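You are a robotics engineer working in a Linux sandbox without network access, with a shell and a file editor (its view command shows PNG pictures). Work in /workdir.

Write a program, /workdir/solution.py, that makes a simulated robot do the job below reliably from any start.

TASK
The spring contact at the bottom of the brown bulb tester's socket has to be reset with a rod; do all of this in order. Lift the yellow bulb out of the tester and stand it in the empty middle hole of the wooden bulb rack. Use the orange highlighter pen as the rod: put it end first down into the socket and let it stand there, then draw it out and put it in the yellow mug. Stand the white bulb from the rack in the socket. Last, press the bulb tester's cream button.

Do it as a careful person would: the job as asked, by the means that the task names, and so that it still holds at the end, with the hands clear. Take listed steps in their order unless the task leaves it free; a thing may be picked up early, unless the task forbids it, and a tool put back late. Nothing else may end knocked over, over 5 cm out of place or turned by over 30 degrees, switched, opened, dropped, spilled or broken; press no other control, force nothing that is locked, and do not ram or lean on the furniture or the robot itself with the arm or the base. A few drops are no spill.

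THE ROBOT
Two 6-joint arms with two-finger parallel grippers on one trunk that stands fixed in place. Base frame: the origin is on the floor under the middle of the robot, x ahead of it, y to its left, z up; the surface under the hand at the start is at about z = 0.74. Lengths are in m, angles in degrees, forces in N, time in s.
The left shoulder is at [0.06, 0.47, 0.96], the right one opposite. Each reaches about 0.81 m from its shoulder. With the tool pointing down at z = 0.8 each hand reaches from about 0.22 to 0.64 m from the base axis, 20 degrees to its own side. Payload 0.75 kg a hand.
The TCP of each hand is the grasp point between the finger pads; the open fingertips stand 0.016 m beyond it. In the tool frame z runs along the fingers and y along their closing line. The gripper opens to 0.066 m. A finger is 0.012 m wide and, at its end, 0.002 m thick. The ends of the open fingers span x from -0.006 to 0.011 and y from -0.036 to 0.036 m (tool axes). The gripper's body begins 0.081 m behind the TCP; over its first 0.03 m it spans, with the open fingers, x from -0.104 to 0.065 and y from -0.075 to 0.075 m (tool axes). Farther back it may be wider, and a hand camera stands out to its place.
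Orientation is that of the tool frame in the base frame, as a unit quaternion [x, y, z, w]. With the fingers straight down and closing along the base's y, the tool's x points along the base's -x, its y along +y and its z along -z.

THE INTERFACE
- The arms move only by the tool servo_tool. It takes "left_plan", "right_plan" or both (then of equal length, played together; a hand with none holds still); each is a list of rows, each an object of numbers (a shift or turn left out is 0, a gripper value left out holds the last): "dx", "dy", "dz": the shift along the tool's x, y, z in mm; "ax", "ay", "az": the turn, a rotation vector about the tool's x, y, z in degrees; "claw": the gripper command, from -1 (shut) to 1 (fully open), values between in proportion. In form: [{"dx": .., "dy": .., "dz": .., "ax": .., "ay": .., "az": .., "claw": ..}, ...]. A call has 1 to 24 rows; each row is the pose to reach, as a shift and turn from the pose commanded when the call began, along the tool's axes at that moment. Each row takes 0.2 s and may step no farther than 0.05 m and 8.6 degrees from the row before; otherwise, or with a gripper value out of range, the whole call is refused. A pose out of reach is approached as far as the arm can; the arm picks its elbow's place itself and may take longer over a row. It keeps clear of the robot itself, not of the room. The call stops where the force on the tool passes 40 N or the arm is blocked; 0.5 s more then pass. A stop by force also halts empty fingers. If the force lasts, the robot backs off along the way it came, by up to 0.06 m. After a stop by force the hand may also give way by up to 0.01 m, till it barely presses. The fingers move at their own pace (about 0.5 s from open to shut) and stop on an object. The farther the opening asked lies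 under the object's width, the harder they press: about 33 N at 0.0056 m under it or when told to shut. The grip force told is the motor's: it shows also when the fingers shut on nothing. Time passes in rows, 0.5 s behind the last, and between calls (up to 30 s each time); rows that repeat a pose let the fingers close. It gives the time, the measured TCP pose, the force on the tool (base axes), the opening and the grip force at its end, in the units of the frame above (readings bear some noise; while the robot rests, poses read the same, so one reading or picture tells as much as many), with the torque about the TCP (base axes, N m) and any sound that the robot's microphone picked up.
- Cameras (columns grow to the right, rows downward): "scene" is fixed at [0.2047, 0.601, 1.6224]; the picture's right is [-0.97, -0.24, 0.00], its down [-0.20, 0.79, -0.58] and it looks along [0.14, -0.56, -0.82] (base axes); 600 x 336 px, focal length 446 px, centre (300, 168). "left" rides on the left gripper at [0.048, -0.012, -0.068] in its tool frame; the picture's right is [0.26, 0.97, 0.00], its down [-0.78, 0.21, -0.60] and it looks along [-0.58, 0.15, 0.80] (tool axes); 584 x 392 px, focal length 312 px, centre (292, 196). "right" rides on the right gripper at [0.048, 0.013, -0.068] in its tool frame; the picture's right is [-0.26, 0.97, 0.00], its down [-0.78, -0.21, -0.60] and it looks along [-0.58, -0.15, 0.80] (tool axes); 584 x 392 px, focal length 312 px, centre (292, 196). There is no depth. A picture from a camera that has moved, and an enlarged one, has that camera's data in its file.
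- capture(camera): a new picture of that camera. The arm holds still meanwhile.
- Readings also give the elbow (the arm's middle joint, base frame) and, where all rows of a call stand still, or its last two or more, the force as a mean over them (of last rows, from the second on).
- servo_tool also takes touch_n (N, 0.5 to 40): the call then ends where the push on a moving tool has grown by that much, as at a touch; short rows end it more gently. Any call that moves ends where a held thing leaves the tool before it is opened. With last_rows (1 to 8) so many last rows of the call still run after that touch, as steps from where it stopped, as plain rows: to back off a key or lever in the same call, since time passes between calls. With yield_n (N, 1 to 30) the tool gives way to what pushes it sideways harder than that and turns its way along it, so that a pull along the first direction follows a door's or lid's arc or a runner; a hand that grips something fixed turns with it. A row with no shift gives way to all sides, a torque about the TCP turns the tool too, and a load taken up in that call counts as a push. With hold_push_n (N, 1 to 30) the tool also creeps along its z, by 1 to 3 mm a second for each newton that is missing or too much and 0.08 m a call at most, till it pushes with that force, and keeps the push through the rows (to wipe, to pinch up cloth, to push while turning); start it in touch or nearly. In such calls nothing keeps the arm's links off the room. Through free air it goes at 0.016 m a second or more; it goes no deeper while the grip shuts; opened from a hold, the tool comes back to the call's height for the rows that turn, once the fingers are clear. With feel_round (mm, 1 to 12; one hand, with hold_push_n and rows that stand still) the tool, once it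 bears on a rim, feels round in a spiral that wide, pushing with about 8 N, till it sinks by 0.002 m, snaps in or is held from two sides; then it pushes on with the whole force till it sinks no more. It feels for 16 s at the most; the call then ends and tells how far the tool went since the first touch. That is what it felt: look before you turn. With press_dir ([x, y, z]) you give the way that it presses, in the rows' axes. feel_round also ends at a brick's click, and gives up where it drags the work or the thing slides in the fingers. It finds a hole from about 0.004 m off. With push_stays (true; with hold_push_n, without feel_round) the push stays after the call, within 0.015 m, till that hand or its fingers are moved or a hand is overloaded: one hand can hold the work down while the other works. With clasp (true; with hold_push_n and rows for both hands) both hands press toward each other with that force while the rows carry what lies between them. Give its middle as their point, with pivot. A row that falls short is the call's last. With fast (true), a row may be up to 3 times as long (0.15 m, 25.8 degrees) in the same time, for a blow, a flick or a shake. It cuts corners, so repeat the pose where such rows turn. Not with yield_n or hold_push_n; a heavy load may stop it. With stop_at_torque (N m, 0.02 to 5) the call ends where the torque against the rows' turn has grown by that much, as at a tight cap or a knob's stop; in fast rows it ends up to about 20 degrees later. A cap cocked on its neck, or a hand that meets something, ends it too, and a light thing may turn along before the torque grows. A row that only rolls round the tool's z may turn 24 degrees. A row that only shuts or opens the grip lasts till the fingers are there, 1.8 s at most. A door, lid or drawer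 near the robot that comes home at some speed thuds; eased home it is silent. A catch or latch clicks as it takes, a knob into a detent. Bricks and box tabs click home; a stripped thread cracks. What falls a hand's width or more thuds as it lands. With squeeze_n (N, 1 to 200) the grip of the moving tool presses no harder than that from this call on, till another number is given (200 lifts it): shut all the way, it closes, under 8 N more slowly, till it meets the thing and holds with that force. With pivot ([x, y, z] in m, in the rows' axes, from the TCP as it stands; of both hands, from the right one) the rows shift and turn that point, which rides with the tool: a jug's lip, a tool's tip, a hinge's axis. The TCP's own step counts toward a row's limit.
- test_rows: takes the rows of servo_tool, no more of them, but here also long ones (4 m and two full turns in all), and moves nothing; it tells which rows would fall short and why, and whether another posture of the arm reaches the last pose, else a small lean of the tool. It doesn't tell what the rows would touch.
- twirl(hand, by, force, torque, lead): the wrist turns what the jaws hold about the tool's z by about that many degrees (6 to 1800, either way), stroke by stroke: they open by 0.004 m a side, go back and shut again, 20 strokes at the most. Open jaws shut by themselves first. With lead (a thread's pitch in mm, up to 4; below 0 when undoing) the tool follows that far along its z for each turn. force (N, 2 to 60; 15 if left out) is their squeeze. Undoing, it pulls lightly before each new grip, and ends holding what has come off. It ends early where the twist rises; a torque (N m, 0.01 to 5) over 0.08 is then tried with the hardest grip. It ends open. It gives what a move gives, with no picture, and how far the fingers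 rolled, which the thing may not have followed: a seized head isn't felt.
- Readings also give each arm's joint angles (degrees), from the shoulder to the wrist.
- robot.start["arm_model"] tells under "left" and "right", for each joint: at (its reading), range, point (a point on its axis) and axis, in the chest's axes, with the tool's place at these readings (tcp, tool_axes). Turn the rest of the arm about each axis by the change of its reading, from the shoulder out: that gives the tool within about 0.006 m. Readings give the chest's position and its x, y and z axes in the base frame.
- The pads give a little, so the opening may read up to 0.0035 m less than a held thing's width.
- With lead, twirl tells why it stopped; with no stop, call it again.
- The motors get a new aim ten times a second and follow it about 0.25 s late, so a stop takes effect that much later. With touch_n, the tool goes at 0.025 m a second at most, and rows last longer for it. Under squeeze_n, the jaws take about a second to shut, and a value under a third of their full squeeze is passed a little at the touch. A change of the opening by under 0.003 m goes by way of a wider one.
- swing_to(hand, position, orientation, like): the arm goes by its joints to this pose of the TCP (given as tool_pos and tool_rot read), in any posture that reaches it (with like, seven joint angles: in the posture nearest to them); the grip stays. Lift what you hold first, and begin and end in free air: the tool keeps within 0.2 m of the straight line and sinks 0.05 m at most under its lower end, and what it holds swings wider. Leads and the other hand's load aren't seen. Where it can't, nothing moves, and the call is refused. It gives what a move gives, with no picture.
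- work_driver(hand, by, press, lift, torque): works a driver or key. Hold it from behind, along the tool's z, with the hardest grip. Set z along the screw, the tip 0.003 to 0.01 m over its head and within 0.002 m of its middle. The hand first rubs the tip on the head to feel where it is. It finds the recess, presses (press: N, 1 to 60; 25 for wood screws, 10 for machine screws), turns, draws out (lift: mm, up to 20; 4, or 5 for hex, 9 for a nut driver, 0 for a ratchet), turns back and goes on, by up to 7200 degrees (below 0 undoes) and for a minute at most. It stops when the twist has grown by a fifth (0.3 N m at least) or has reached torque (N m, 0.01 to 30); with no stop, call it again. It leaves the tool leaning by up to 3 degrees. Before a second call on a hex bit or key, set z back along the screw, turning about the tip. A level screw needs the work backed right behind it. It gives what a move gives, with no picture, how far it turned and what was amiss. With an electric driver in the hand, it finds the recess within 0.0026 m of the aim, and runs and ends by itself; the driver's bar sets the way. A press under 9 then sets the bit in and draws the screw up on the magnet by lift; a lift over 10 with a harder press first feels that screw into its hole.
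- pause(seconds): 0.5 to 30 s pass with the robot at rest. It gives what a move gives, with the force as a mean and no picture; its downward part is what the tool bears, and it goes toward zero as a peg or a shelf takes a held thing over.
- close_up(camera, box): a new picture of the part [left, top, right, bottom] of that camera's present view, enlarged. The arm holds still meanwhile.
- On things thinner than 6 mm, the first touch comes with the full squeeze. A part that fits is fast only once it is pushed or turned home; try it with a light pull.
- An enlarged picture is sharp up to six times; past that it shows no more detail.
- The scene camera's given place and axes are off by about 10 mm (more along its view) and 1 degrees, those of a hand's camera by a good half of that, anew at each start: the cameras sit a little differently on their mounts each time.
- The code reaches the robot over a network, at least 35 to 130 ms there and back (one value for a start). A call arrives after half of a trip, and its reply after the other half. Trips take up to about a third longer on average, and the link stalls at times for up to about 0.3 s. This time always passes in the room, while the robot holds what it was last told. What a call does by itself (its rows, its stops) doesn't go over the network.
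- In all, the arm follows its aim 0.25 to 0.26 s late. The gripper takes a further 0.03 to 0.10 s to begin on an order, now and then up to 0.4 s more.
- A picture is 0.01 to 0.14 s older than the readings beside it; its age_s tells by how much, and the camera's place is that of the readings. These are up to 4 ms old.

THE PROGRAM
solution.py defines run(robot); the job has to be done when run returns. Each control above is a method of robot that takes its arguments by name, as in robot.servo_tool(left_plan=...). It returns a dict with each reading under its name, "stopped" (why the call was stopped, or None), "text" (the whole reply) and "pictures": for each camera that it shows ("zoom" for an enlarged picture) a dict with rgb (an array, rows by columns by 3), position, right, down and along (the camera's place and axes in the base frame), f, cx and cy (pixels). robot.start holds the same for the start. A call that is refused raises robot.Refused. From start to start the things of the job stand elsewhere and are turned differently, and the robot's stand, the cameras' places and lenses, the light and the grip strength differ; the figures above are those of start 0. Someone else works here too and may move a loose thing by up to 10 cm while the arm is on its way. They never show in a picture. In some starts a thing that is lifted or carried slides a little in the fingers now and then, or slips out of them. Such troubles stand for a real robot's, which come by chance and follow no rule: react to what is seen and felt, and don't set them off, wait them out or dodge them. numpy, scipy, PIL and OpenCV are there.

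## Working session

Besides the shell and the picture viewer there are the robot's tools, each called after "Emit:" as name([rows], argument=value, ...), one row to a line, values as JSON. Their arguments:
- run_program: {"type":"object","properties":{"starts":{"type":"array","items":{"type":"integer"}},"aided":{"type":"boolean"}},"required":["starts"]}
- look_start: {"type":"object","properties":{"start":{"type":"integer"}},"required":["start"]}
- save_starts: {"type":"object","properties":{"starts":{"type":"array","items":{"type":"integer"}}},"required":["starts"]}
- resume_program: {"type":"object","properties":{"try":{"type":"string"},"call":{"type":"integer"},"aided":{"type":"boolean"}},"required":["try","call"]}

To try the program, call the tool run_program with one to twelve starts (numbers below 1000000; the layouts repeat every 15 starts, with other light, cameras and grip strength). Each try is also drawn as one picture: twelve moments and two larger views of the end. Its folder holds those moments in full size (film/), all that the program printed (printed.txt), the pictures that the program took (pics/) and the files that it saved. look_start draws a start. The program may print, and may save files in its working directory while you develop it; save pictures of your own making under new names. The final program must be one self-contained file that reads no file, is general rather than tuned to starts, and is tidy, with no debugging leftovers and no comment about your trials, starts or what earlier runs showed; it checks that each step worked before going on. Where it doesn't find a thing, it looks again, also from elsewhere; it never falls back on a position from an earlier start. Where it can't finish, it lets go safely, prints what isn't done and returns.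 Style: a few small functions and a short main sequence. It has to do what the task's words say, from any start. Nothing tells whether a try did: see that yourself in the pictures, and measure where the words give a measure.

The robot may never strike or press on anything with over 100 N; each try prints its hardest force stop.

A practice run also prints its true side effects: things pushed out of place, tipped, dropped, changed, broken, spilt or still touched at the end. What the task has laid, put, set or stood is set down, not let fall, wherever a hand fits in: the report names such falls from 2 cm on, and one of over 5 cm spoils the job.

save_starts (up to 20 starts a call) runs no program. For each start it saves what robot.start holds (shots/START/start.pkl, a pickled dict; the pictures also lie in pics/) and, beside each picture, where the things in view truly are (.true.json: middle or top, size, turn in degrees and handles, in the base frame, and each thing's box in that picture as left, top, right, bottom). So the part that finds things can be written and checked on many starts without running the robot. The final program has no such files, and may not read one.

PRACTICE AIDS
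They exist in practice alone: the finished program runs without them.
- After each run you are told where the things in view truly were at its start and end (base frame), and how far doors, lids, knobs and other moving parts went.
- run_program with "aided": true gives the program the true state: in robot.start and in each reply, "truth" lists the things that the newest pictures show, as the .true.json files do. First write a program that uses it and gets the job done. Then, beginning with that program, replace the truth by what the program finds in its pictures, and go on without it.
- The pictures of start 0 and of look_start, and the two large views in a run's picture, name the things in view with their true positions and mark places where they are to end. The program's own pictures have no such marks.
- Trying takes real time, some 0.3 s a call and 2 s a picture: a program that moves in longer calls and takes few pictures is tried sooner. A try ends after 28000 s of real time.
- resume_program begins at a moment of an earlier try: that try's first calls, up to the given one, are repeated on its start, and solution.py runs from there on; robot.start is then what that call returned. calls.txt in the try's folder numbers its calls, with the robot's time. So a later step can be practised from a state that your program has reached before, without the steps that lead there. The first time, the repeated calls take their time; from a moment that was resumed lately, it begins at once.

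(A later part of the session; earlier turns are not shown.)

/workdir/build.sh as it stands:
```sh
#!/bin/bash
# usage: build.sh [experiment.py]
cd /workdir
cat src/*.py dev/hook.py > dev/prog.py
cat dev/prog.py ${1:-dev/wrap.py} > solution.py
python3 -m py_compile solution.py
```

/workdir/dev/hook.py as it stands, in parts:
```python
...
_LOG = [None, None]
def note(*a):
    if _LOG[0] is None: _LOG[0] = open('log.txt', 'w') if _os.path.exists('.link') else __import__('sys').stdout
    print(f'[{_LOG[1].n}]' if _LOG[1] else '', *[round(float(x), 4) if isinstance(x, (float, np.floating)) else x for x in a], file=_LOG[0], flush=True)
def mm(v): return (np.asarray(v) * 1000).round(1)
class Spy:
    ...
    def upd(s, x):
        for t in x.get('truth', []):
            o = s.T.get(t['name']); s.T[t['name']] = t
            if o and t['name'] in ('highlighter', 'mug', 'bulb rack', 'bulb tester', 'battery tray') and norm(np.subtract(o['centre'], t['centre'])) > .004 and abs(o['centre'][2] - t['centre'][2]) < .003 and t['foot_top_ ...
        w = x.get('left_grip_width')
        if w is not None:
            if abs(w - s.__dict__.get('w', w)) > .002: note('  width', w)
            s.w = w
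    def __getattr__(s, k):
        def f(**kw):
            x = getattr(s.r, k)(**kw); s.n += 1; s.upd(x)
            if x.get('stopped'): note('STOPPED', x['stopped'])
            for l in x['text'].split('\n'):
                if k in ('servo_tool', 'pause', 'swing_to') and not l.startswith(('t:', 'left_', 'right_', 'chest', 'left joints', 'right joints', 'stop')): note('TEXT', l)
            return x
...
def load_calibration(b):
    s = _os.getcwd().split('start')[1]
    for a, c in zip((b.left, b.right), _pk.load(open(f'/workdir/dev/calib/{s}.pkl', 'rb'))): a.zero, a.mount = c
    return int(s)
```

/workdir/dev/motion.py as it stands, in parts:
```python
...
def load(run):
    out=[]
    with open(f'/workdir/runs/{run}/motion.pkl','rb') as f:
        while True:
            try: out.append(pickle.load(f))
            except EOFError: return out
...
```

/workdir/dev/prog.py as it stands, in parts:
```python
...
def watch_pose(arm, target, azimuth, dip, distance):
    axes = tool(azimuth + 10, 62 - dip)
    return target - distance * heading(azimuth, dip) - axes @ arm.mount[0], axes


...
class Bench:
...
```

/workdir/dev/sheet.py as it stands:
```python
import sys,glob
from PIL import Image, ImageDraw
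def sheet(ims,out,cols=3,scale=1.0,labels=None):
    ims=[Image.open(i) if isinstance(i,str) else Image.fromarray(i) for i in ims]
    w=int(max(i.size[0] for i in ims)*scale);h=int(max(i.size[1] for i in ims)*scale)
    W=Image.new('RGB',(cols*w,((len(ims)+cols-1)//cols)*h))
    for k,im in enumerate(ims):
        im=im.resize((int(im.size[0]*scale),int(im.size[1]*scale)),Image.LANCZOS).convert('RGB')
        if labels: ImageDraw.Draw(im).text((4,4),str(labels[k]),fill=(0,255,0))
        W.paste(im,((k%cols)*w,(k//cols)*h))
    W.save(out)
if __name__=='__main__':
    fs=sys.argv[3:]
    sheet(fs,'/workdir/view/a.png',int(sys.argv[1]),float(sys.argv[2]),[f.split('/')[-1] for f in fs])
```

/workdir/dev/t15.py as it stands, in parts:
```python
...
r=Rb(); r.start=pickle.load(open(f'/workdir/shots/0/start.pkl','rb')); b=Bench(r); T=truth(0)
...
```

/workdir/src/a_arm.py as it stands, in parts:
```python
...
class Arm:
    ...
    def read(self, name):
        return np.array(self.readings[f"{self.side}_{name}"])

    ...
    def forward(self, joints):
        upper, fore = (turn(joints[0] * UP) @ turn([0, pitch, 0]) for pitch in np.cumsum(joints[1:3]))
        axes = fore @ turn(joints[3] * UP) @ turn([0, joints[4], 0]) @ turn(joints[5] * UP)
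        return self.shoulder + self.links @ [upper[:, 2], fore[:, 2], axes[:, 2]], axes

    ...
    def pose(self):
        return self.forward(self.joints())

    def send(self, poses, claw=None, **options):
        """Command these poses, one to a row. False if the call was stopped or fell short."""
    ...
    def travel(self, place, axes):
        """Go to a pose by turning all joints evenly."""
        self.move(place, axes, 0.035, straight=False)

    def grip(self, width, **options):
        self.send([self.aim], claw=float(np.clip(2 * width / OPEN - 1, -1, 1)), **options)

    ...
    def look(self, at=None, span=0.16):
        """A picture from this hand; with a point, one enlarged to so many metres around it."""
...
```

```bash
cd /workdir; for s in 0 2; do grep -v width runs/009_start$s/log.txt | sed 's/  */ /g'; done
```

```text
[9] spot white bulb 1 [-2.5 1.1 2.2] 0.9 0.28
[13] shut rack [0.501, -0.05, 0.753] -90.0 0 bulb [0.501, 0.024, 0.805] 0 tcp [499.5 24.2 830.5]
[17] lift [0 0 0] rack [0.5, -0.05, 0.753] -90.0 0 bulb [0.501, 0.025, 0.813] 1 tcp [499. 24.9 838.6]
[22] spot white bulb 1 [ 1.1 -0.7 0.1] 0.7 0.3
[26] shut rack [0.501, -0.052, 0.753] -90.0 0 bulb [0.502, 0.023, 0.805] 0 tcp [499.4 23.1 834.3]
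[30] lift [-0.003 0. 0. ] rack [0.499, -0.051, 0.753] -89.0 0 bulb [0.499, 0.023, 0.814] 1 tcp [496.5 23.5 844.3]
[35] spot white bulb 1 [ 0.2 -1.7 0.2] 0.7 0.3
[39] shut rack [0.501, -0.053, 0.753] -90.0 0 bulb [0.502, 0.021, 0.805] 0 tcp [500.2 20.9 830.9]
[43] lift [0.003 0. 0. ] rack [0.502, -0.053, 0.753] -91.0 0 bulb [0.504, 0.022, 0.812] 0 tcp [502.2 21.3 838.6]
[48] spot white bulb 1 [ 1.4 0.2 -0.1] 0.4 0.3
[52] shut rack [0.502, -0.052, 0.753] -91.0 0 bulb [0.503, 0.022, 0.805] 0 tcp [500.1 23.2 831.9]
[56] lift [0. 0.003 0. ] rack [0.5, -0.049, 0.753] -90.0 0 bulb [0.501, 0.026, 0.812] 0 tcp [498.4 27. 839.7]
[61] spot white bulb 1 [-0.1 0.5 -0.1] 0.5 0.29
[65] shut rack [0.502, -0.052, 0.753] -91.0 0 bulb [0.503, 0.023, 0.805] 0 tcp [501.2 21.2 833.6]
[67] MOVED bulb rack [0.502, -0.052, 0.753] [0.503, -0.056, 0.753] -91.0 -91.0
[69] lift [ 0. -0.003 0. ] rack [0.503, -0.056, 0.753] -91.0 0 bulb [0.505, 0.018, 0.817] 1 tcp [502.9 16.1 845.7]
[74] spot white bulb 1 [ 2.2 -3. -0.1] 0.3 0.34
[78] shut rack [0.504, -0.055, 0.753] -92.0 0 bulb [0.506, 0.019, 0.805] 0 tcp [504.5 17.2 832.9]
[82] lift [0 0 0] rack [0.505, -0.056, 0.753] -92.0 0 bulb [0.508, 0.019, 0.818] 0 tcp [506.9 16.7 846.8]
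[9] spot white bulb 1 [-3.3 2.3 1.9] 0.6 0.3
[13] shut rack [0.501, -0.051, 0.753] -90.0 0 bulb [0.501, 0.023, 0.805] 1 tcp [497.5 24.9 831.2]
[17] lift [0 0 0] rack [0.501, -0.05, 0.753] -91.0 0 bulb [0.501, 0.024, 0.814] 2 tcp [497.8 25.4 840.6]
[22] spot white bulb 1 [ 1.1 -0.7 0. ] 0.3 0.35
[26] shut rack [0.502, -0.052, 0.753] -91.0 0 bulb [0.503, 0.023, 0.805] 0 tcp [499.8 22.8 833.4]
[30] lift [-0.003 0. 0. ] rack [0.499, -0.051, 0.753] -90.0 0 bulb [0.499, 0.024, 0.815] 0 tcp [496. 24.2 843.5]
[35] spot white bulb 1 [ 1.9 -2.3 0.2] 0.2 0.35
[39] shut rack [0.502, -0.053, 0.753] -91.0 0 bulb [0.503, 0.022, 0.805] 0 tcp [500.6 21.7 832.4]
[43] lift [0.003 0. 0. ] rack [0.504, -0.054, 0.753] -92.0 0 bulb [0.507, 0.021, 0.816] 1 tcp [504.2 21.2 843.5]
[48] spot white bulb 1 [ 1.1 -0.2 -0.1] 0.1 0.35
[52] shut rack [0.503, -0.053, 0.753] -91.0 0 bulb [0.504, 0.022, 0.805] 0 tcp [502. 21.8 831.6]
[56] lift [0. 0.003 0. ] rack [0.503, -0.05, 0.753] -91.0 0 bulb [0.504, 0.025, 0.815] 0 tcp [502.2 25.3 842.1]
[61] spot white bulb 1 [ 2. -0.2 -0. ] 0.2 0.36
[65] shut rack [0.504, -0.054, 0.753] -92.0 0 bulb [0.507, 0.02, 0.805] 1 tcp [503.6 21.4 830.8]
[69] lift [ 0. -0.003 0. ] rack [0.503, -0.057, 0.753] -91.0 0 bulb [0.505, 0.017, 0.815] 1 tcp [502. 17.4 841.4]
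[74] spot white bulb 1 [ 1. -1.9 0. ] 0.1 0.34
[78] shut rack [0.504, -0.056, 0.753] -92.0 0 bulb [0.507, 0.019, 0.805] 1 tcp [504.9 18.8 831.2]
[82] lift [0 0 0] rack [0.503, -0.055, 0.753] -91.0 0 bulb [0.505, 0.02, 0.813] 1 tcp [503.1 19.9 839.9]
```

```bash
cd /workdir && for r in 007_start5 008_start0 009_start0; do python3 - <<EOF
import os,glob
t0=os.path.getmtime('runs/$r/solution.py')
fs=sorted(glob.glob('runs/$r/pics/*.png'))
print('$r',' '.join(f"{os.path.basename(f)[:5]}:{os.path.getmtime(f)-t0:.0f}" for f in fs[::3]),'film',round(os.path.getmtime('runs/$r/film.png')-t0))
EOF
done; sed -n '200,208p' runs/008_start0/calls.txt | cut -c1-200; nproc; uptime
```

```text
007_start5 000_l:-1797988442 004_r:-1797988442 015_r:-1797988442 026_r:-1797988442 037_l:-1797988442 048_l:-1797988442 059_l:-1797988442 083_z:-1797988442 095_z:-1797988442 110_z:-1797988442 124_l:-1797988442 144_z:-1797988442 158_z:-1797988442 170_z:-1797988442 184_l:-1797988442 204_z:-1797988442 216_z:-1797988442 231_l:-1797988442 251_z:-1797988442 263_z:-1797988442 278_l:-1797988442 289_z:-1797988442 299_z:-1797988442 film -1797988442
008_start0 000_l:-1797989697 005_r:-1797989697 015_r:-1797989697 026_r:-1797989697 037_l:-1797989697 048_l:-1797989697 059_l:-1797989697 084_z:-1797989697 096_z:-1797989697 111_z:-1797989697 125_l:-1797989697 147_z:-1797989697 160_z:-1797989697 172_z:-1797989697 186_l:-1797989697 206_z:-1797989697 218_z:-1797989697 233_l:-1797989697 255_z:-1797989697 270_l:-1797989697 282_z:-1797989697 film -1797989697
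009_start0 000_l:-1797990986 005_r:-1797990986 021_z:-1797990986 036_z:-1797990986 052_z:-1797990986 067_z:-1797990986 082_z:-1797990986 097_z:-1797990986 film -1797990986
200 303.1 s capture
201 305.0 s servo_tool
202 305.8 s servo_tool
203 306.8 s servo_tool
204 309.2 s servo_tool
205 311.2 s servo_tool
206 312.0 s servo_tool
207 314.4 s servo_tool
208 316.4 s servo_tool
2
 02:00:53 up  1:46,  0 users,  load average: 0.01, 0.02, 0.03
```

```bash
cd /workdir && python3 - <<'EOF'
s=open('dev/hook.py').read()
s=s.replace("print(f'[{_LOG[1].n}]' if","print(f'[{_LOG[1].n}]' if")
s=s.replace("            x = getattr(s.r, k)(**kw); s.n += 1; s.upd(x)\n","""            if s.__dict__.get('bench'): save_state(s.bench, s.n)
            t0 = _time.time(); x = getattr(s.r, k)(**kw); s.n += 1; s.upd(x)
            with open('wall.txt', 'a') as w: print(s.n, k, round(t0 % 1e5, 2), round(_time.time() - t0, 2), x.get('t'), file=w)
""")
s+='''def save_state(b, n):
    _os.makedirs('state', exist_ok=True)
    arms = [{k: getattr(a, k) for k in ('zero', 'mount', 'aim', 'way', 'lead')} for a in (b.left, b.right)]
    names = {id(t): k for k, t in vars(b).items()}
    things = {k: (t.origin, t.axis, names.get(id(t.hole)) if t.hole else None, t.shape.side, t.shape.rims) for k, t in vars(b).items() if isinstance(t, Thing)}
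    _pk.dump((arms, things, b.held), open(f'state/{n}.pkl', 'wb'))
def resumed(robot, run, n):
    now = robot.start
    robot = Spy(robot); robot.start = _pk.load(open(f"/workdir/shots/{run.split('start')[1]}/start.pkl", 'rb')) if not _os.path.exists(f'/workdir/runs/{run}/start.pkl') else _pk.load(open(f'/workdir/runs/{run}/start.pkl', 'rb'))
    robot.n = n; b = Bench(robot); b.left.readings.update(now)
    if _os.path.exists(f'/workdir/runs/{run}/state/{n}.pkl'):
        arms, things, b.held = _pk.load(open(f'/workdir/runs/{run}/state/{n}.pkl', 'rb'))
        for a, d in zip((b.left, b.right), arms): vars(a).update(d)
        for k, (o, a, h, side, rims) in things.items():
            t = getattr(b, k); t.origin, t.axis, t.hole = o, a, h and getattr(b, h); t.shape = copy(t.shape); t.shape.side, t.shape.rims = side, rims
    else: load_calibration(b)
    return robot, b
'''
open('dev/hook.py','w').write(s)
EOF
cat > dev/e4.py <<'EOF'
def run(robot):
    robot, b = resumed(robot, '008_start0', 200); L, R = b.left, b.right; T = robot.T
    M = {}
    with open('/workdir/runs/008_start0/motion.pkl', 'rb') as f:
        while 205 not in M: m = _pk.load(f); M[m[0]] = m
    L.aim = L.forward(M[201][1][0])
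    m = np.array([.5, -.015, .79])
    def tell(tag):
        R.look(m, .16); r, u = T['bulb rack'], T['white light bulb']
        note(tag, 'rack', r['centre'], r['yaw'], r['tilt'], 'bulb', u['centre'], u['tilt'], 'tcp', mm(L.pose()[0]))
    for n in (201, 202): L.send([L.forward(c) for c in M[n][2]])
    L.grip(0, squeeze_n=20)
    L.send([L.forward(c) for c in M[204][2]])
    R.travel(*watch_pose(R, m, 10, 20, .36)); tell('lifted'); R.look(np.array([.5, .025, .8]), .07)
    R.travel(*watch_pose(R, m, 55, 20, .36)); tell('lifted'); R.look(np.array([.5, .025, .8]), .07); L.look()
EOF
./build.sh dev/e4.py
```

```text
(no output)
```

Emit:
resume_program(try="008_start0", call=200, aided=true)

```text
start 0: the program ran to its end; ended at 323 s after 17 calls; force stops 0; side effects: good bulb is still touched; picture: runs/010_start0/film.png
truly, at the start (base frame, m): yellow light bulb middle [0.68, 0.15, 0.849], turned -90.0 degrees; bulb rack middle cup top [0.5, -0.05, 0.75], turned -90.0 degrees; highlighter middle [0.31, -0.07, 0.748], turned -174.0 degrees; bulb tester socket top [0.68, 0.15, 0.795], turned -90.0 degrees; mug middle [0.262, 0.264, 0.787], turned 36.0 degrees; white light bulb middle [0.5, 0.025, 0.804], turned -90.0 degrees; bulb tester test button middle [0.62, 0.11, 0.793], slid to -0.0 (shut 0.0, open 0.003); blue light bulb middle [0.5, -0.125, 0.804], turned -90.0 degrees; bulb rack middle [0.5, -0.05, 0.753], turned -90.0 degrees; D battery middle [0.485, 0.225, 0.759], turned -90.0 degrees; teal nine volt battery middle [0.485, 0.145, 0.752], turned -90.0 degrees; rechargeable AA battery middle [0.475, 0.295, 0.751], turned -90.0 degrees; rechargeable AA battery middle [0.498, 0.295, 0.751], turned -90.0 degrees;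 battery tray middle [0.51, 0.215, 0.75], turned -90.0 degrees; AA battery middle [0.52, 0.145, 0.751], turned -90.0 degrees; battery tester test button middle [0.487, 0.372, 0.771], slid to -0.0 (shut 0.0, open 0.003)
truly, at the end (base frame, m): yellow light bulb middle [0.497, -0.049, 0.804], turned -89.0 degrees; highlighter middle [0.247, 0.253, 0.808], turned -147.0 degrees; bulb tester socket top [0.68, 0.15, 0.795], turned -90.0 degrees; mug middle [0.262, 0.264, 0.787], turned 36.0 degrees; white light bulb middle [0.499, 0.025, 0.859], turned -89.0 degrees; bulb tester test button middle [0.62, 0.11, 0.793], slid to -0.0 (shut 0.0, open 0.003); smoke alarm battery door middle [0.301, -0.55, 0.777], turned to -0.0 degrees (shut 0.0, open 100.0); smoke alarm middle [0.3, -0.55, 0.756], turned -90.0 degrees; bulb rack middle [0.497, -0.049, 0.753], turned -89.0 degrees; blue light bulb middle [0.498, -0.124, 0.804], turned -89.0 degrees; label roll middle [0.49, -0.535, 0.754], turned -90.0 degrees; teal nine volt battery middle [0.485, 0.145, 0.752], turned -90.0 degrees; AA battery middle [0.52, 0.145, 0.751], turned -90.0 degrees; AA battery middle [0.542, 0.145, 0.751], turned -90.0 degrees; tape rewinder lid middle [0.654, -0.09, 0.811], turned to -0.0 degrees (shut 0.0, open 100.0); video tape middle [0.505, -0.395, 0.777], turned -93.0 degrees
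truly, parts that move: bulb tester test button slides from 0 (shut) to 3 (open) mm: -0 at the start, -0 to -0 on the way, -0 at the end; battery tester test button slides from 0 (shut) to 3 (open) mm: -0 at the start, -0 to -0 on the way, -0 at the end; battery tester plus contact slides from 0 (shut) to 1 (open) mm: -0 at the start, -0 to -0 on the way, -0 at the end; battery tester sliding contact slides from 0 (shut) to 20 (open) mm: 0 at the start, 0 to 0 on the way, 0 at the end; tape rewinder lid turns from 0 (shut) to 100 (open) degrees: -0 at the start, -0 to -0 on the way, -0 at the end; bulk tape eraser erase button slides from 0 (shut) to 3 (open) mm: -0 at the start, -0 to -0 on the way, -0 at the end; battery charger start button slides from 0 (shut) to 3 (open) mm: -0 at the start, -0 to -0 on the way, -0 at the end; battery charger lid turns from 0 (shut) to 100 (open) degrees: -0 at the start, -0 to -0 on the way, -0 at the end
```

```bash
cd /workdir; d=$(ls -d runs/010*); cat $d/log.txt $d/wall.txt; python3 dev/sheet.py 3 1 $(ls $d/pics/*.png | tail -5)
```

```text
[203]   width 0.0574
[208] lifted rack [0.497, -0.049, 0.753] -89.0 0 bulb [0.499, 0.026, 0.857] 1 tcp [496.8  24.6 883.6]
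[211] TEXT right hand out of reach, approached as far as the arm can: row 5 (row 5: joint 6 at its end (1 is at the shoulder); short by 0.019 m and 2.0 degrees)
[213] lifted rack [0.497, -0.049, 0.753] -89.0 0 bulb [0.499, 0.025, 0.858] 1 tcp [497.1  24.4 885.3]
201 servo_tool 91993.6 3.5 304.9
202 servo_tool 91997.11 1.02 305.7
203 servo_tool 91998.13 1.63 306.7
204 servo_tool 91999.76 4.72 309.1
205 servo_tool 92004.49 9.08 314.5
206 servo_tool 92013.57 1.44 315.2
207 pause 92015.02 1.62 316.3
208 close_up 92016.63 1.53 None
209 pause 92018.17 1.84 317.5
210 close_up 92020.01 1.05 None
211 servo_tool 92021.06 2.81 319.2
212 pause 92023.88 1.61 320.3
213 close_up 92025.49 0.85 None
214 pause 92026.34 1.6 321.5
215 close_up 92027.93 0.77 None
216 pause 92028.71 1.63 322.7
217 capture 92030.34 0.98 None
```

View /workdir/view/a.png

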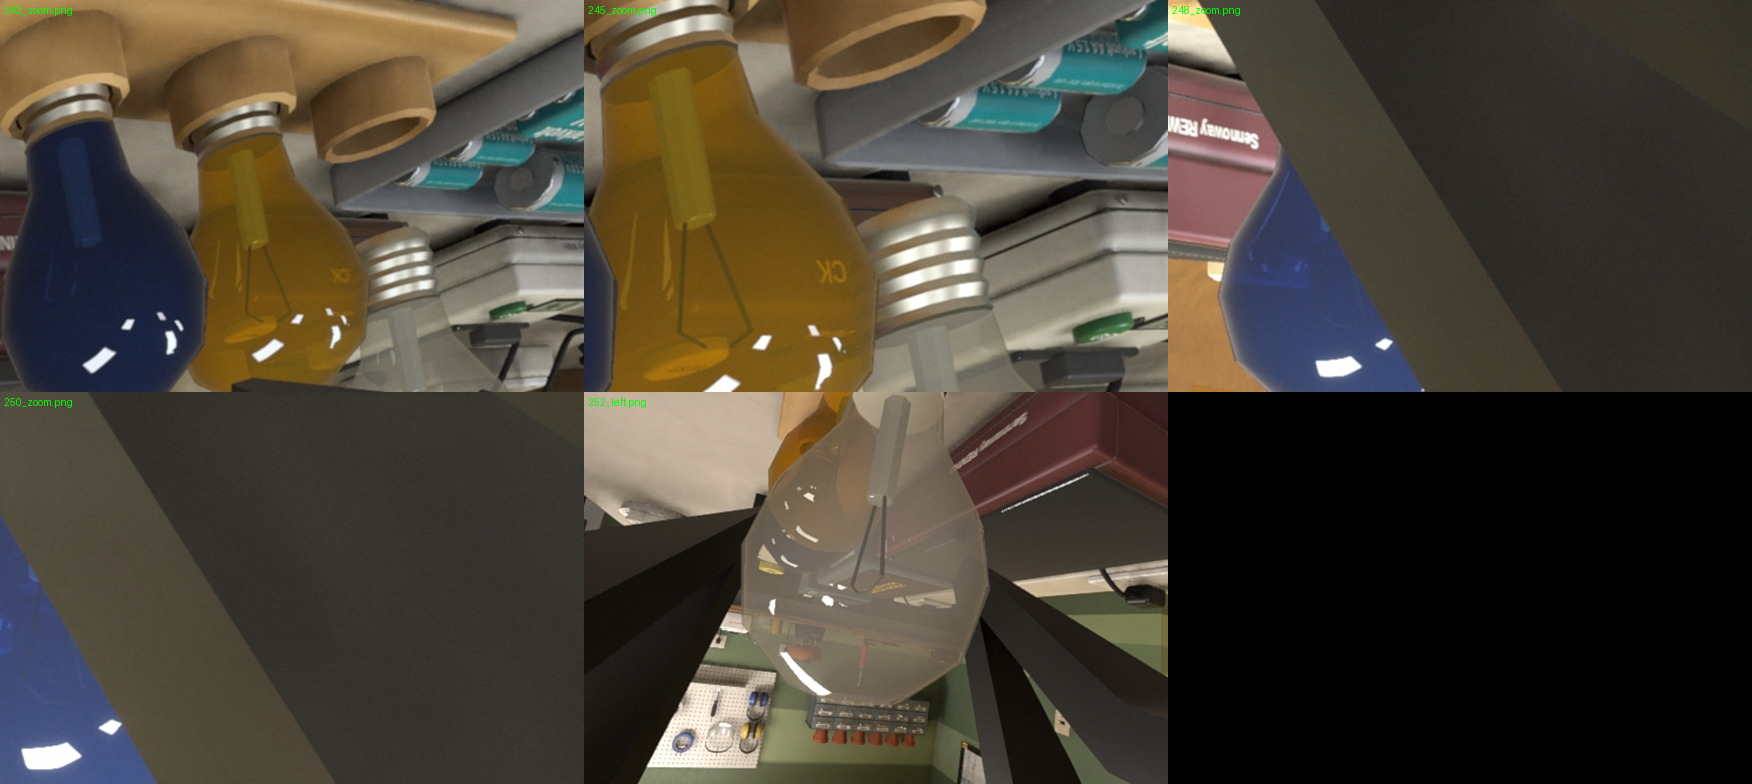

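```bash
cd /workdir && ls -la . src dev runs && cat build.sh && cat src/a_arm.py
```

```text
.:
total 92
drwxr-xr-x 11 agent agent  4096 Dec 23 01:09 .
drwxr-xr-x 22 root  root   4096 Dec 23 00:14 ..
drwxr-xr-x  2 agent agent  4096 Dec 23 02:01 __pycache__
-rwxr-xr-x  1 agent agent   179 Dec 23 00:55 build.sh
drwxr-xr-x  4 agent agent  4096 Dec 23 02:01 dev
drwxr-xr-x  3 agent agent  4096 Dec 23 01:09 old
drwxr-xr-x  2 agent agent  4096 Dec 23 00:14 pics
drwxr-xr-x 19 agent agent  4096 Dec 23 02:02 runs
drwxr-xr-x 21 agent agent  4096 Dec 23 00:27 shots
-rw-r--r--  1 agent agent 40667 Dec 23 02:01 solution.py
drwxr-xr-x  2 agent agent  4096 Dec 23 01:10 src
drwxr-xr-x  3 agent agent  4096 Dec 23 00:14 start0
-rw-r--r--  1 agent agent   771 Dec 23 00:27 truthlist.py
drwxr-xr-x  2 agent agent  4096 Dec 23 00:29 view

dev:
total 92876
drwxr-xr-x  4 agent agent     4096 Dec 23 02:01 .
drwxr-xr-x 11 agent agent     4096 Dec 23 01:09 ..
drwxr-xr-x  2 agent agent     4096 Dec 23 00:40 __pycache__
-rw-r--r--  1 agent agent     4560 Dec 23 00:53 cal.py
-rw-r--r--  1 agent agent 24256993 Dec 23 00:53 cal2.pkl
-rw-r--r--  1 agent agent 22938669 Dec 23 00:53 cal5.pkl
-rw-r--r--  1 agent agent 24322594 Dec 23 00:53 cal9.pkl
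drwxr-xr-x  2 agent agent     4096 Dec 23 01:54 calib
-rw-r--r--  1 agent agent     1593 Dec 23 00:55 e1.py
-rw-r--r--  1 agent agent     1984 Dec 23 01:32 e2.py
-rw-r--r--  1 agent agent     1048 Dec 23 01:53 e3.py
-rw-r--r--  1 agent agent      859 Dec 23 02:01 e4.py
-rw-r--r--  1 agent agent     6671 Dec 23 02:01 hook.py
-rw-r--r--  1 agent agent     1586 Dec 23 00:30 kin.py
-rw-r--r--  1 agent agent     2234 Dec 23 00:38 mot.py
-rw-r--r--  1 agent agent      555 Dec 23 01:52 motion.py
-rw-r--r--  1 agent agent       21 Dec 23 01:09 none.py
-rw-r--r--  1 agent agent    39808 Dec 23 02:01 prog.py
-rw-r--r--  1 agent agent      972 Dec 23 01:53 recal.py
-rw-r--r--  1 agent agent     4653 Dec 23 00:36 sfm.py
-rw-r--r--  1 agent agent 11689855 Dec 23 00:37 sfm4.pkl
-rw-r--r--  1 agent agent 11689855 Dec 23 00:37 sfm6.pkl
-rw-r--r--  1 agent agent      744 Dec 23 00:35 sheet.py
-rw-r--r--  1 agent agent      947 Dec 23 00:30 t1.py
-rw-r--r--  1 agent agent     2840 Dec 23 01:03 t10.py
-rw-r--r--  1 agent agent      714 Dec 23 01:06 t11.py
-rw-r--r--  1 agent agent      911 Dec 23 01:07 t12.py
-rw-r--r--  1 agent agent      977 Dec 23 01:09 t13.py
-rw-r--r--  1 agent agent      953 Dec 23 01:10 t14.py
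-rw-r--r--  1 agent agent     1295 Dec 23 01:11 t15.py
-rw-r--r--  1 agent agent      767 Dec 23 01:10 t16.py
-rw-r--r--  1 agent agent     1022 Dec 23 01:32 t17.py
-rw-r--r--  1 agent agent      943 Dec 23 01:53 t18.py
-rw-r--r--  1 agent agent      380 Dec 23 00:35 t2.py
-rw-r--r--  1 agent agent      655 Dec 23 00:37 t3.py
-rw-r--r--  1 agent agent      306 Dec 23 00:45 t4.py
-rw-r--r--  1 agent agent      492 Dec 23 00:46 t5.py
-rw-r--r--  1 agent agent      355 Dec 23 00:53 t6.py
-rw-r--r--  1 agent agent     1014 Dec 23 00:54 t7.py
-rw-r--r--  1 agent agent      458 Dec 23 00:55 t8.py
-rw-r--r--  1 agent agent      849 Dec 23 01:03 t9.py

runs:
total 76
drwxr-xr-x 19 agent agent 4096 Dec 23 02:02 .
drwxr-xr-x 11 agent agent 4096 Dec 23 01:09 ..
drwxr-xr-x  4 agent agent 4096 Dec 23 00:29 002_start4
drwxr-xr-x  4 agent agent 4096 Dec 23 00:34 003_start0
drwxr-xr-x  4 agent agent 4096 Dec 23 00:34 003_start4
drwxr-xr-x  4 agent agent 4096 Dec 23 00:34 003_start6
drwxr-xr-x  4 agent agent 4096 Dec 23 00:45 004_start1
drwxr-xr-x  4 agent agent 4096 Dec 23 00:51 005_start2
drwxr-xr-x  4 agent agent 4096 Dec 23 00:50 005_start5
drwxr-xr-x  4 agent agent 4096 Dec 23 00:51 005_start9
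drwxr-xr-x  6 agent agent 4096 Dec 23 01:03 006_start5
drwxr-xr-x  6 agent agent 4096 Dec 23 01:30 007_start5
drwxr-xr-x  6 agent agent 4096 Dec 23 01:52 008_start0
drwxr-xr-x  6 agent agent 4096 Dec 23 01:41 008_start1
drwxr-xr-x  6 agent agent 4096 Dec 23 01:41 008_start2
drwxr-xr-x  6 agent agent 4096 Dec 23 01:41 008_start3
drwxr-xr-x  6 agent agent 4096 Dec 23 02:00 009_start0
drwxr-xr-x  6 agent agent 4096 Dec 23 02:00 009_start2
drwxr-xr-x  4 agent agent 4096 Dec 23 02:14 010_start0

src:
total 52
drwxr-xr-x  2 agent agent 4096 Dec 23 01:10 .
drwxr-xr-x 11 agent agent 4096 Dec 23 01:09 ..
-rw-r--r--  1 agent agent 9212 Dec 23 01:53 a_arm.py
-rw-r--r--  1 agent agent 7379 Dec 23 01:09 b_view.py
-rw-r--r--  1 agent agent 5021 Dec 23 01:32 c_shape.py
-rw-r--r--  1 agent agent 3772 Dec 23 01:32 d_things.py
-rw-r--r--  1 agent agent 1889 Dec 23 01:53 f_plan.py
-rw-r--r--  1 agent agent 5864 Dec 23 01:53 g_job.py
#!/bin/bash
# usage: build.sh [experiment.py]
cd /workdir
cat src/*.py dev/hook.py > dev/prog.py
cat dev/prog.py ${1:-dev/wrap.py} > solution.py
python3 -m py_compile solution.py
"""Reset the bulb tester's contact with the highlighter, change its bulb and press its button.

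The left hand does the work. The right hand's camera watches each insertion from two sides, so
that the held thing is steered by its seen offset from the hole, not by the arm's readings.
"""
from copy import copy
from dataclasses import dataclass, field, replace
from functools import cached_property
from itertools import product

import cv2
import numpy as np
from scipy.spatial.transform import Rotation

UP = np.array([0.0, 0.0, 1.0])
TABLE = 0.74
OPEN, TIP = 0.066, 0.016


class Failed(Exception):
    """A step cannot be done."""


# ---------------------------------------------------------------- geometry

def norm(v):
    return float(np.linalg.norm(v))


def unit(v):
    v = np.asarray(v, float)
    return v / np.maximum(np.linalg.norm(v, axis=-1, keepdims=True), 1e-12)


def flat(v):
    return np.asarray(v) * [1, 1, 0]


def turn(rotation_vector):
    return cv2.Rodrigues(np.asarray(rotation_vector, float))[0]


def turn_vector(matrix):
    return Rotation.from_matrix(matrix).as_rotvec()


def angle(a, b):
    return float(np.degrees(np.arccos(np.clip(unit(a) @ unit(b), -1, 1))))


def swing(a, b):
    """The smallest turn that takes direction a to direction b."""
    return turn(unit(np.cross(a, b)) * np.radians(angle(a, b)))


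def bearing(v):
    return float(np.degrees(np.arctan2(v[1], v[0])))


def heading(azimuth, dip=0.0):
    a, d = np.radians([azimuth, dip])
    return np.array([np.cos(a) * np.cos(d), np.sin(a) * np.cos(d), -np.sin(d)])


def tool(azimuth, lean, roll=0.0):
    """Tool axes whose fingers lean from straight down toward an azimuth."""
    return Rotation.from_euler("ZYZ", [azimuth, 180 - lean, roll], degrees=True).as_matrix()


def robust_fit(residuals, start, scales, noise):
    """Minimise outlier-laden residuals; the unknowns have a standard normal prior."""
    x, eye = np.array(start, float), np.eye(len(start))
    for scale in scales:
        r = residuals(x)
        slope = np.array([(residuals(x + 1e-3 * e) - r) / 1e-3 for e in eye]).T
        step = np.zeros(len(x))
        for _ in range(6):
            weight = (noise * max(scale, 1) * (1 + ((r + slope @ step) / scale) ** 2)) ** -2.0
            step = -np.linalg.solve((slope.T * weight) @ slope + eye, slope.T @ (weight * r) + x)
        x += step
    return x


# ---------------------------------------------------------------- arms

class Arm:
    """One arm: its kinematics, its calibration and moves that allow for the joints' friction."""

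    LIMITS = np.array([[-170, -90, 8, -170, 10, -170], [170, 78, 160, 170, 122, 170]])

    def __init__(self, robot, side, readings):
        self.robot, self.side, self.readings = robot, side, readings
        model = robot.start["arm_model"][side]
        points = np.array(model["point"][1::2] + [model["tcp"]]) + robot.start["chest position"]
        self.shoulder, self.links = points[0], np.linalg.norm(np.diff(points, axis=0), axis=1)
        self.zero, self.way = np.zeros(6), np.zeros(6)
        # How far the command must be ahead of each joint to turn it down, and to turn it up.
        self.lead = np.radians([[-0.14, -2.2, -0.4, -0.3, -0.5, -0.3], [0.14, 0.3, 0.6, 0.3, 0.1, 0.3]])
        place, axes = self.aim = self.reading()
        picture = robot.start["pictures"][side]
        self.mount = (picture["position"] - place) @ axes, axes.T @ camera_axes(picture)

    def read(self, name):
        return np.array(self.readings[f"{self.side}_{name}"])

    def reading(self):
        return self.read("tool_pos"), Rotation.from_quat(self.read("tool_rot")).as_matrix()

    def forward(self, joints):
        upper, fore = (turn(joints[0] * UP) @ turn([0, pitch, 0]) for pitch in np.cumsum(joints[1:3]))
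        axes = fore @ turn(joints[3] * UP) @ turn([0, joints[4], 0]) @ turn(joints[5] * UP)
        return self.shoulder + self.links @ [upper[:, 2], fore[:, 2], axes[:, 2]], axes

    def inverse(self, place, axes):
        """Joint angles for a pose, elbow up; the elbow is straight where it is out of reach."""
        a, b, hand = self.links
        wrist = place - hand * axes[:, 2] - self.shoulder
        yaw = np.arctan2(wrist[1], wrist[0])
        bend = np.arccos(np.clip((wrist @ wrist - a * a - b * b) / (2 * a * b), -1, 1))
        pitch = np.radians(angle(wrist, UP)) - np.arctan2(b * np.sin(bend), a + b * np.cos(bend))
        m = (turn(yaw * UP) @ turn([0, pitch + bend, 0])).T @ axes
        return np.r_[yaw, pitch, bend, np.arctan2([m[1, 2], norm(m[:2, 2]), m[2, 1]], [m[0, 2], m[2, 2], -m[2, 0]])]

    def room(self, joints):
        """How many degrees these joint angles are from their limits."""
        return ((np.degrees(joints - self.zero) - self.LIMITS) * [[1], [-1]]).min()

    def joints(self):
        return self.inverse(*self.reading()) + self.zero

    def pose(self):
        return self.forward(self.joints())

    def send(self, poses, claw=None, **options):
        """Command these poses, one to a row. False if the call was stopped or fell short."""
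        for first in range(0, len(poses), 24):
            place, axes = self.aim
            rows = []
            for p, a in poses[first:first + 24]:
                row = np.r_[1000 * (p - place) @ axes, np.degrees(turn_vector(axes.T @ a))]
                rows.append(dict(zip(("dx", "dy", "dz", "ax", "ay", "az"), row.tolist())))
                if claw is not None:
                    rows[-1]["claw"] = claw
            self.readings.update(self.robot.servo_tool(**{f"{self.side}_plan": rows}, **options))
            self.aim = p, a
            if self.readings["stopped"] or "out of reach" in self.readings["text"]:
                self.aim = self.reading()
                return False
        return True

    def follow(self, path, **options):
        """Go along joint angles, commanding each joint ahead by what friction holds it back."""
        if self.room(path[-1]) < 0:
            raise Failed(f"the {self.side} hand does not reach that far")
        lead = self.inverse(*self.aim) + self.zero - path[0]
        poses = [self.aim]
        for before, joints in zip(path, path[1:]):
            way = np.where(np.abs(joints - before) > 5e-4, np.sign(joints - before), self.way)
            lead = np.where(way != self.way, np.where(way < 0, *self.lead), lead)
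            self.way = way
            poses += between(poses[-1], self.forward(joints + lead - self.zero), 0.045, 8)
        done = self.send(poses[1:], **options)
        if done:
            surprise = self.inverse(*self.aim) + self.zero - self.joints() - np.where(self.way < 0, *self.lead)
            turned = self.way * (self.joints() - path[0]) > 0.002
            self.lead += turned * np.clip(surprise, -0.008, 0.008) * (0.4 + 0.1 * np.outer([-1, 1], self.way))
        return done

    def move(self, place, axes, step=0.008, straight=True):
        """Go to a pose. Friction can pass for a force and stop the arm, so it goes on while it gains ground."""
        for _ in range(4):
            first, last, distance = self.joints(), self.inverse(place, axes), norm(place - self.pose()[0])
            if straight:
                path = [first] + [self.inverse(*pose) for pose in between(self.pose(), (place, axes), step, 4)]
            else:
                path = np.linspace(first, last, int(max(distance, norm(last - first) / 4) / step) + 2)
            if self.follow(path) or norm(place - self.pose()[0]) > distance - 0.002:
                break

    def travel(self, place, axes):
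        """Go to a pose by turning all joints evenly."""
        self.move(place, axes, 0.035, straight=False)

    def grip(self, width, **options):
        self.send([self.aim], claw=float(np.clip(2 * width / OPEN - 1, -1, 1)), **options)

    def wait(self, seconds):
        self.readings.update(self.robot.pause(seconds=seconds))

    def camera(self, joints):
        place, axes = self.forward(joints)
        return place + axes @ self.mount[0], axes @ self.mount[1]

    def look(self, at=None, span=0.16):
        """A picture from this hand; with a point, one enlarged to so many metres around it."""
        self.wait(0.5)
        eye, axes = self.camera(self.joints())
        if at is not None:
            whole = View(self.robot.start["pictures"][self.side], eye, axes)
            half = whole.size / 2 * np.clip(whole.f * span / norm(at - eye) / whole.size[1], 1 / 6, 0.9)
            middle = np.clip(whole.project(at), half, whole.size - half)
            box = [int(v) for v in np.r_[middle - half, middle + half]]
            return View(self.robot.close_up(camera=self.side, box=box)["pictures"]["zoom"], eye, axes)
        return View(self.robot.capture(camera=self.side)["pictures"][self.side], eye, axes)


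def between(first, last, metres, degrees):
    """Poses from just after the first to the last, in steps no longer than given."""
    twist = turn_vector(last[1] @ first[1].T)
    count = int(max(norm(last[0] - first[0]) / metres, np.degrees(norm(twist)) / degrees)) + 1
    return [(first[0] + part * (last[0] - first[0]), turn(part * twist) @ first[1])
            for part in np.arange(1, count + 1) / count]
```

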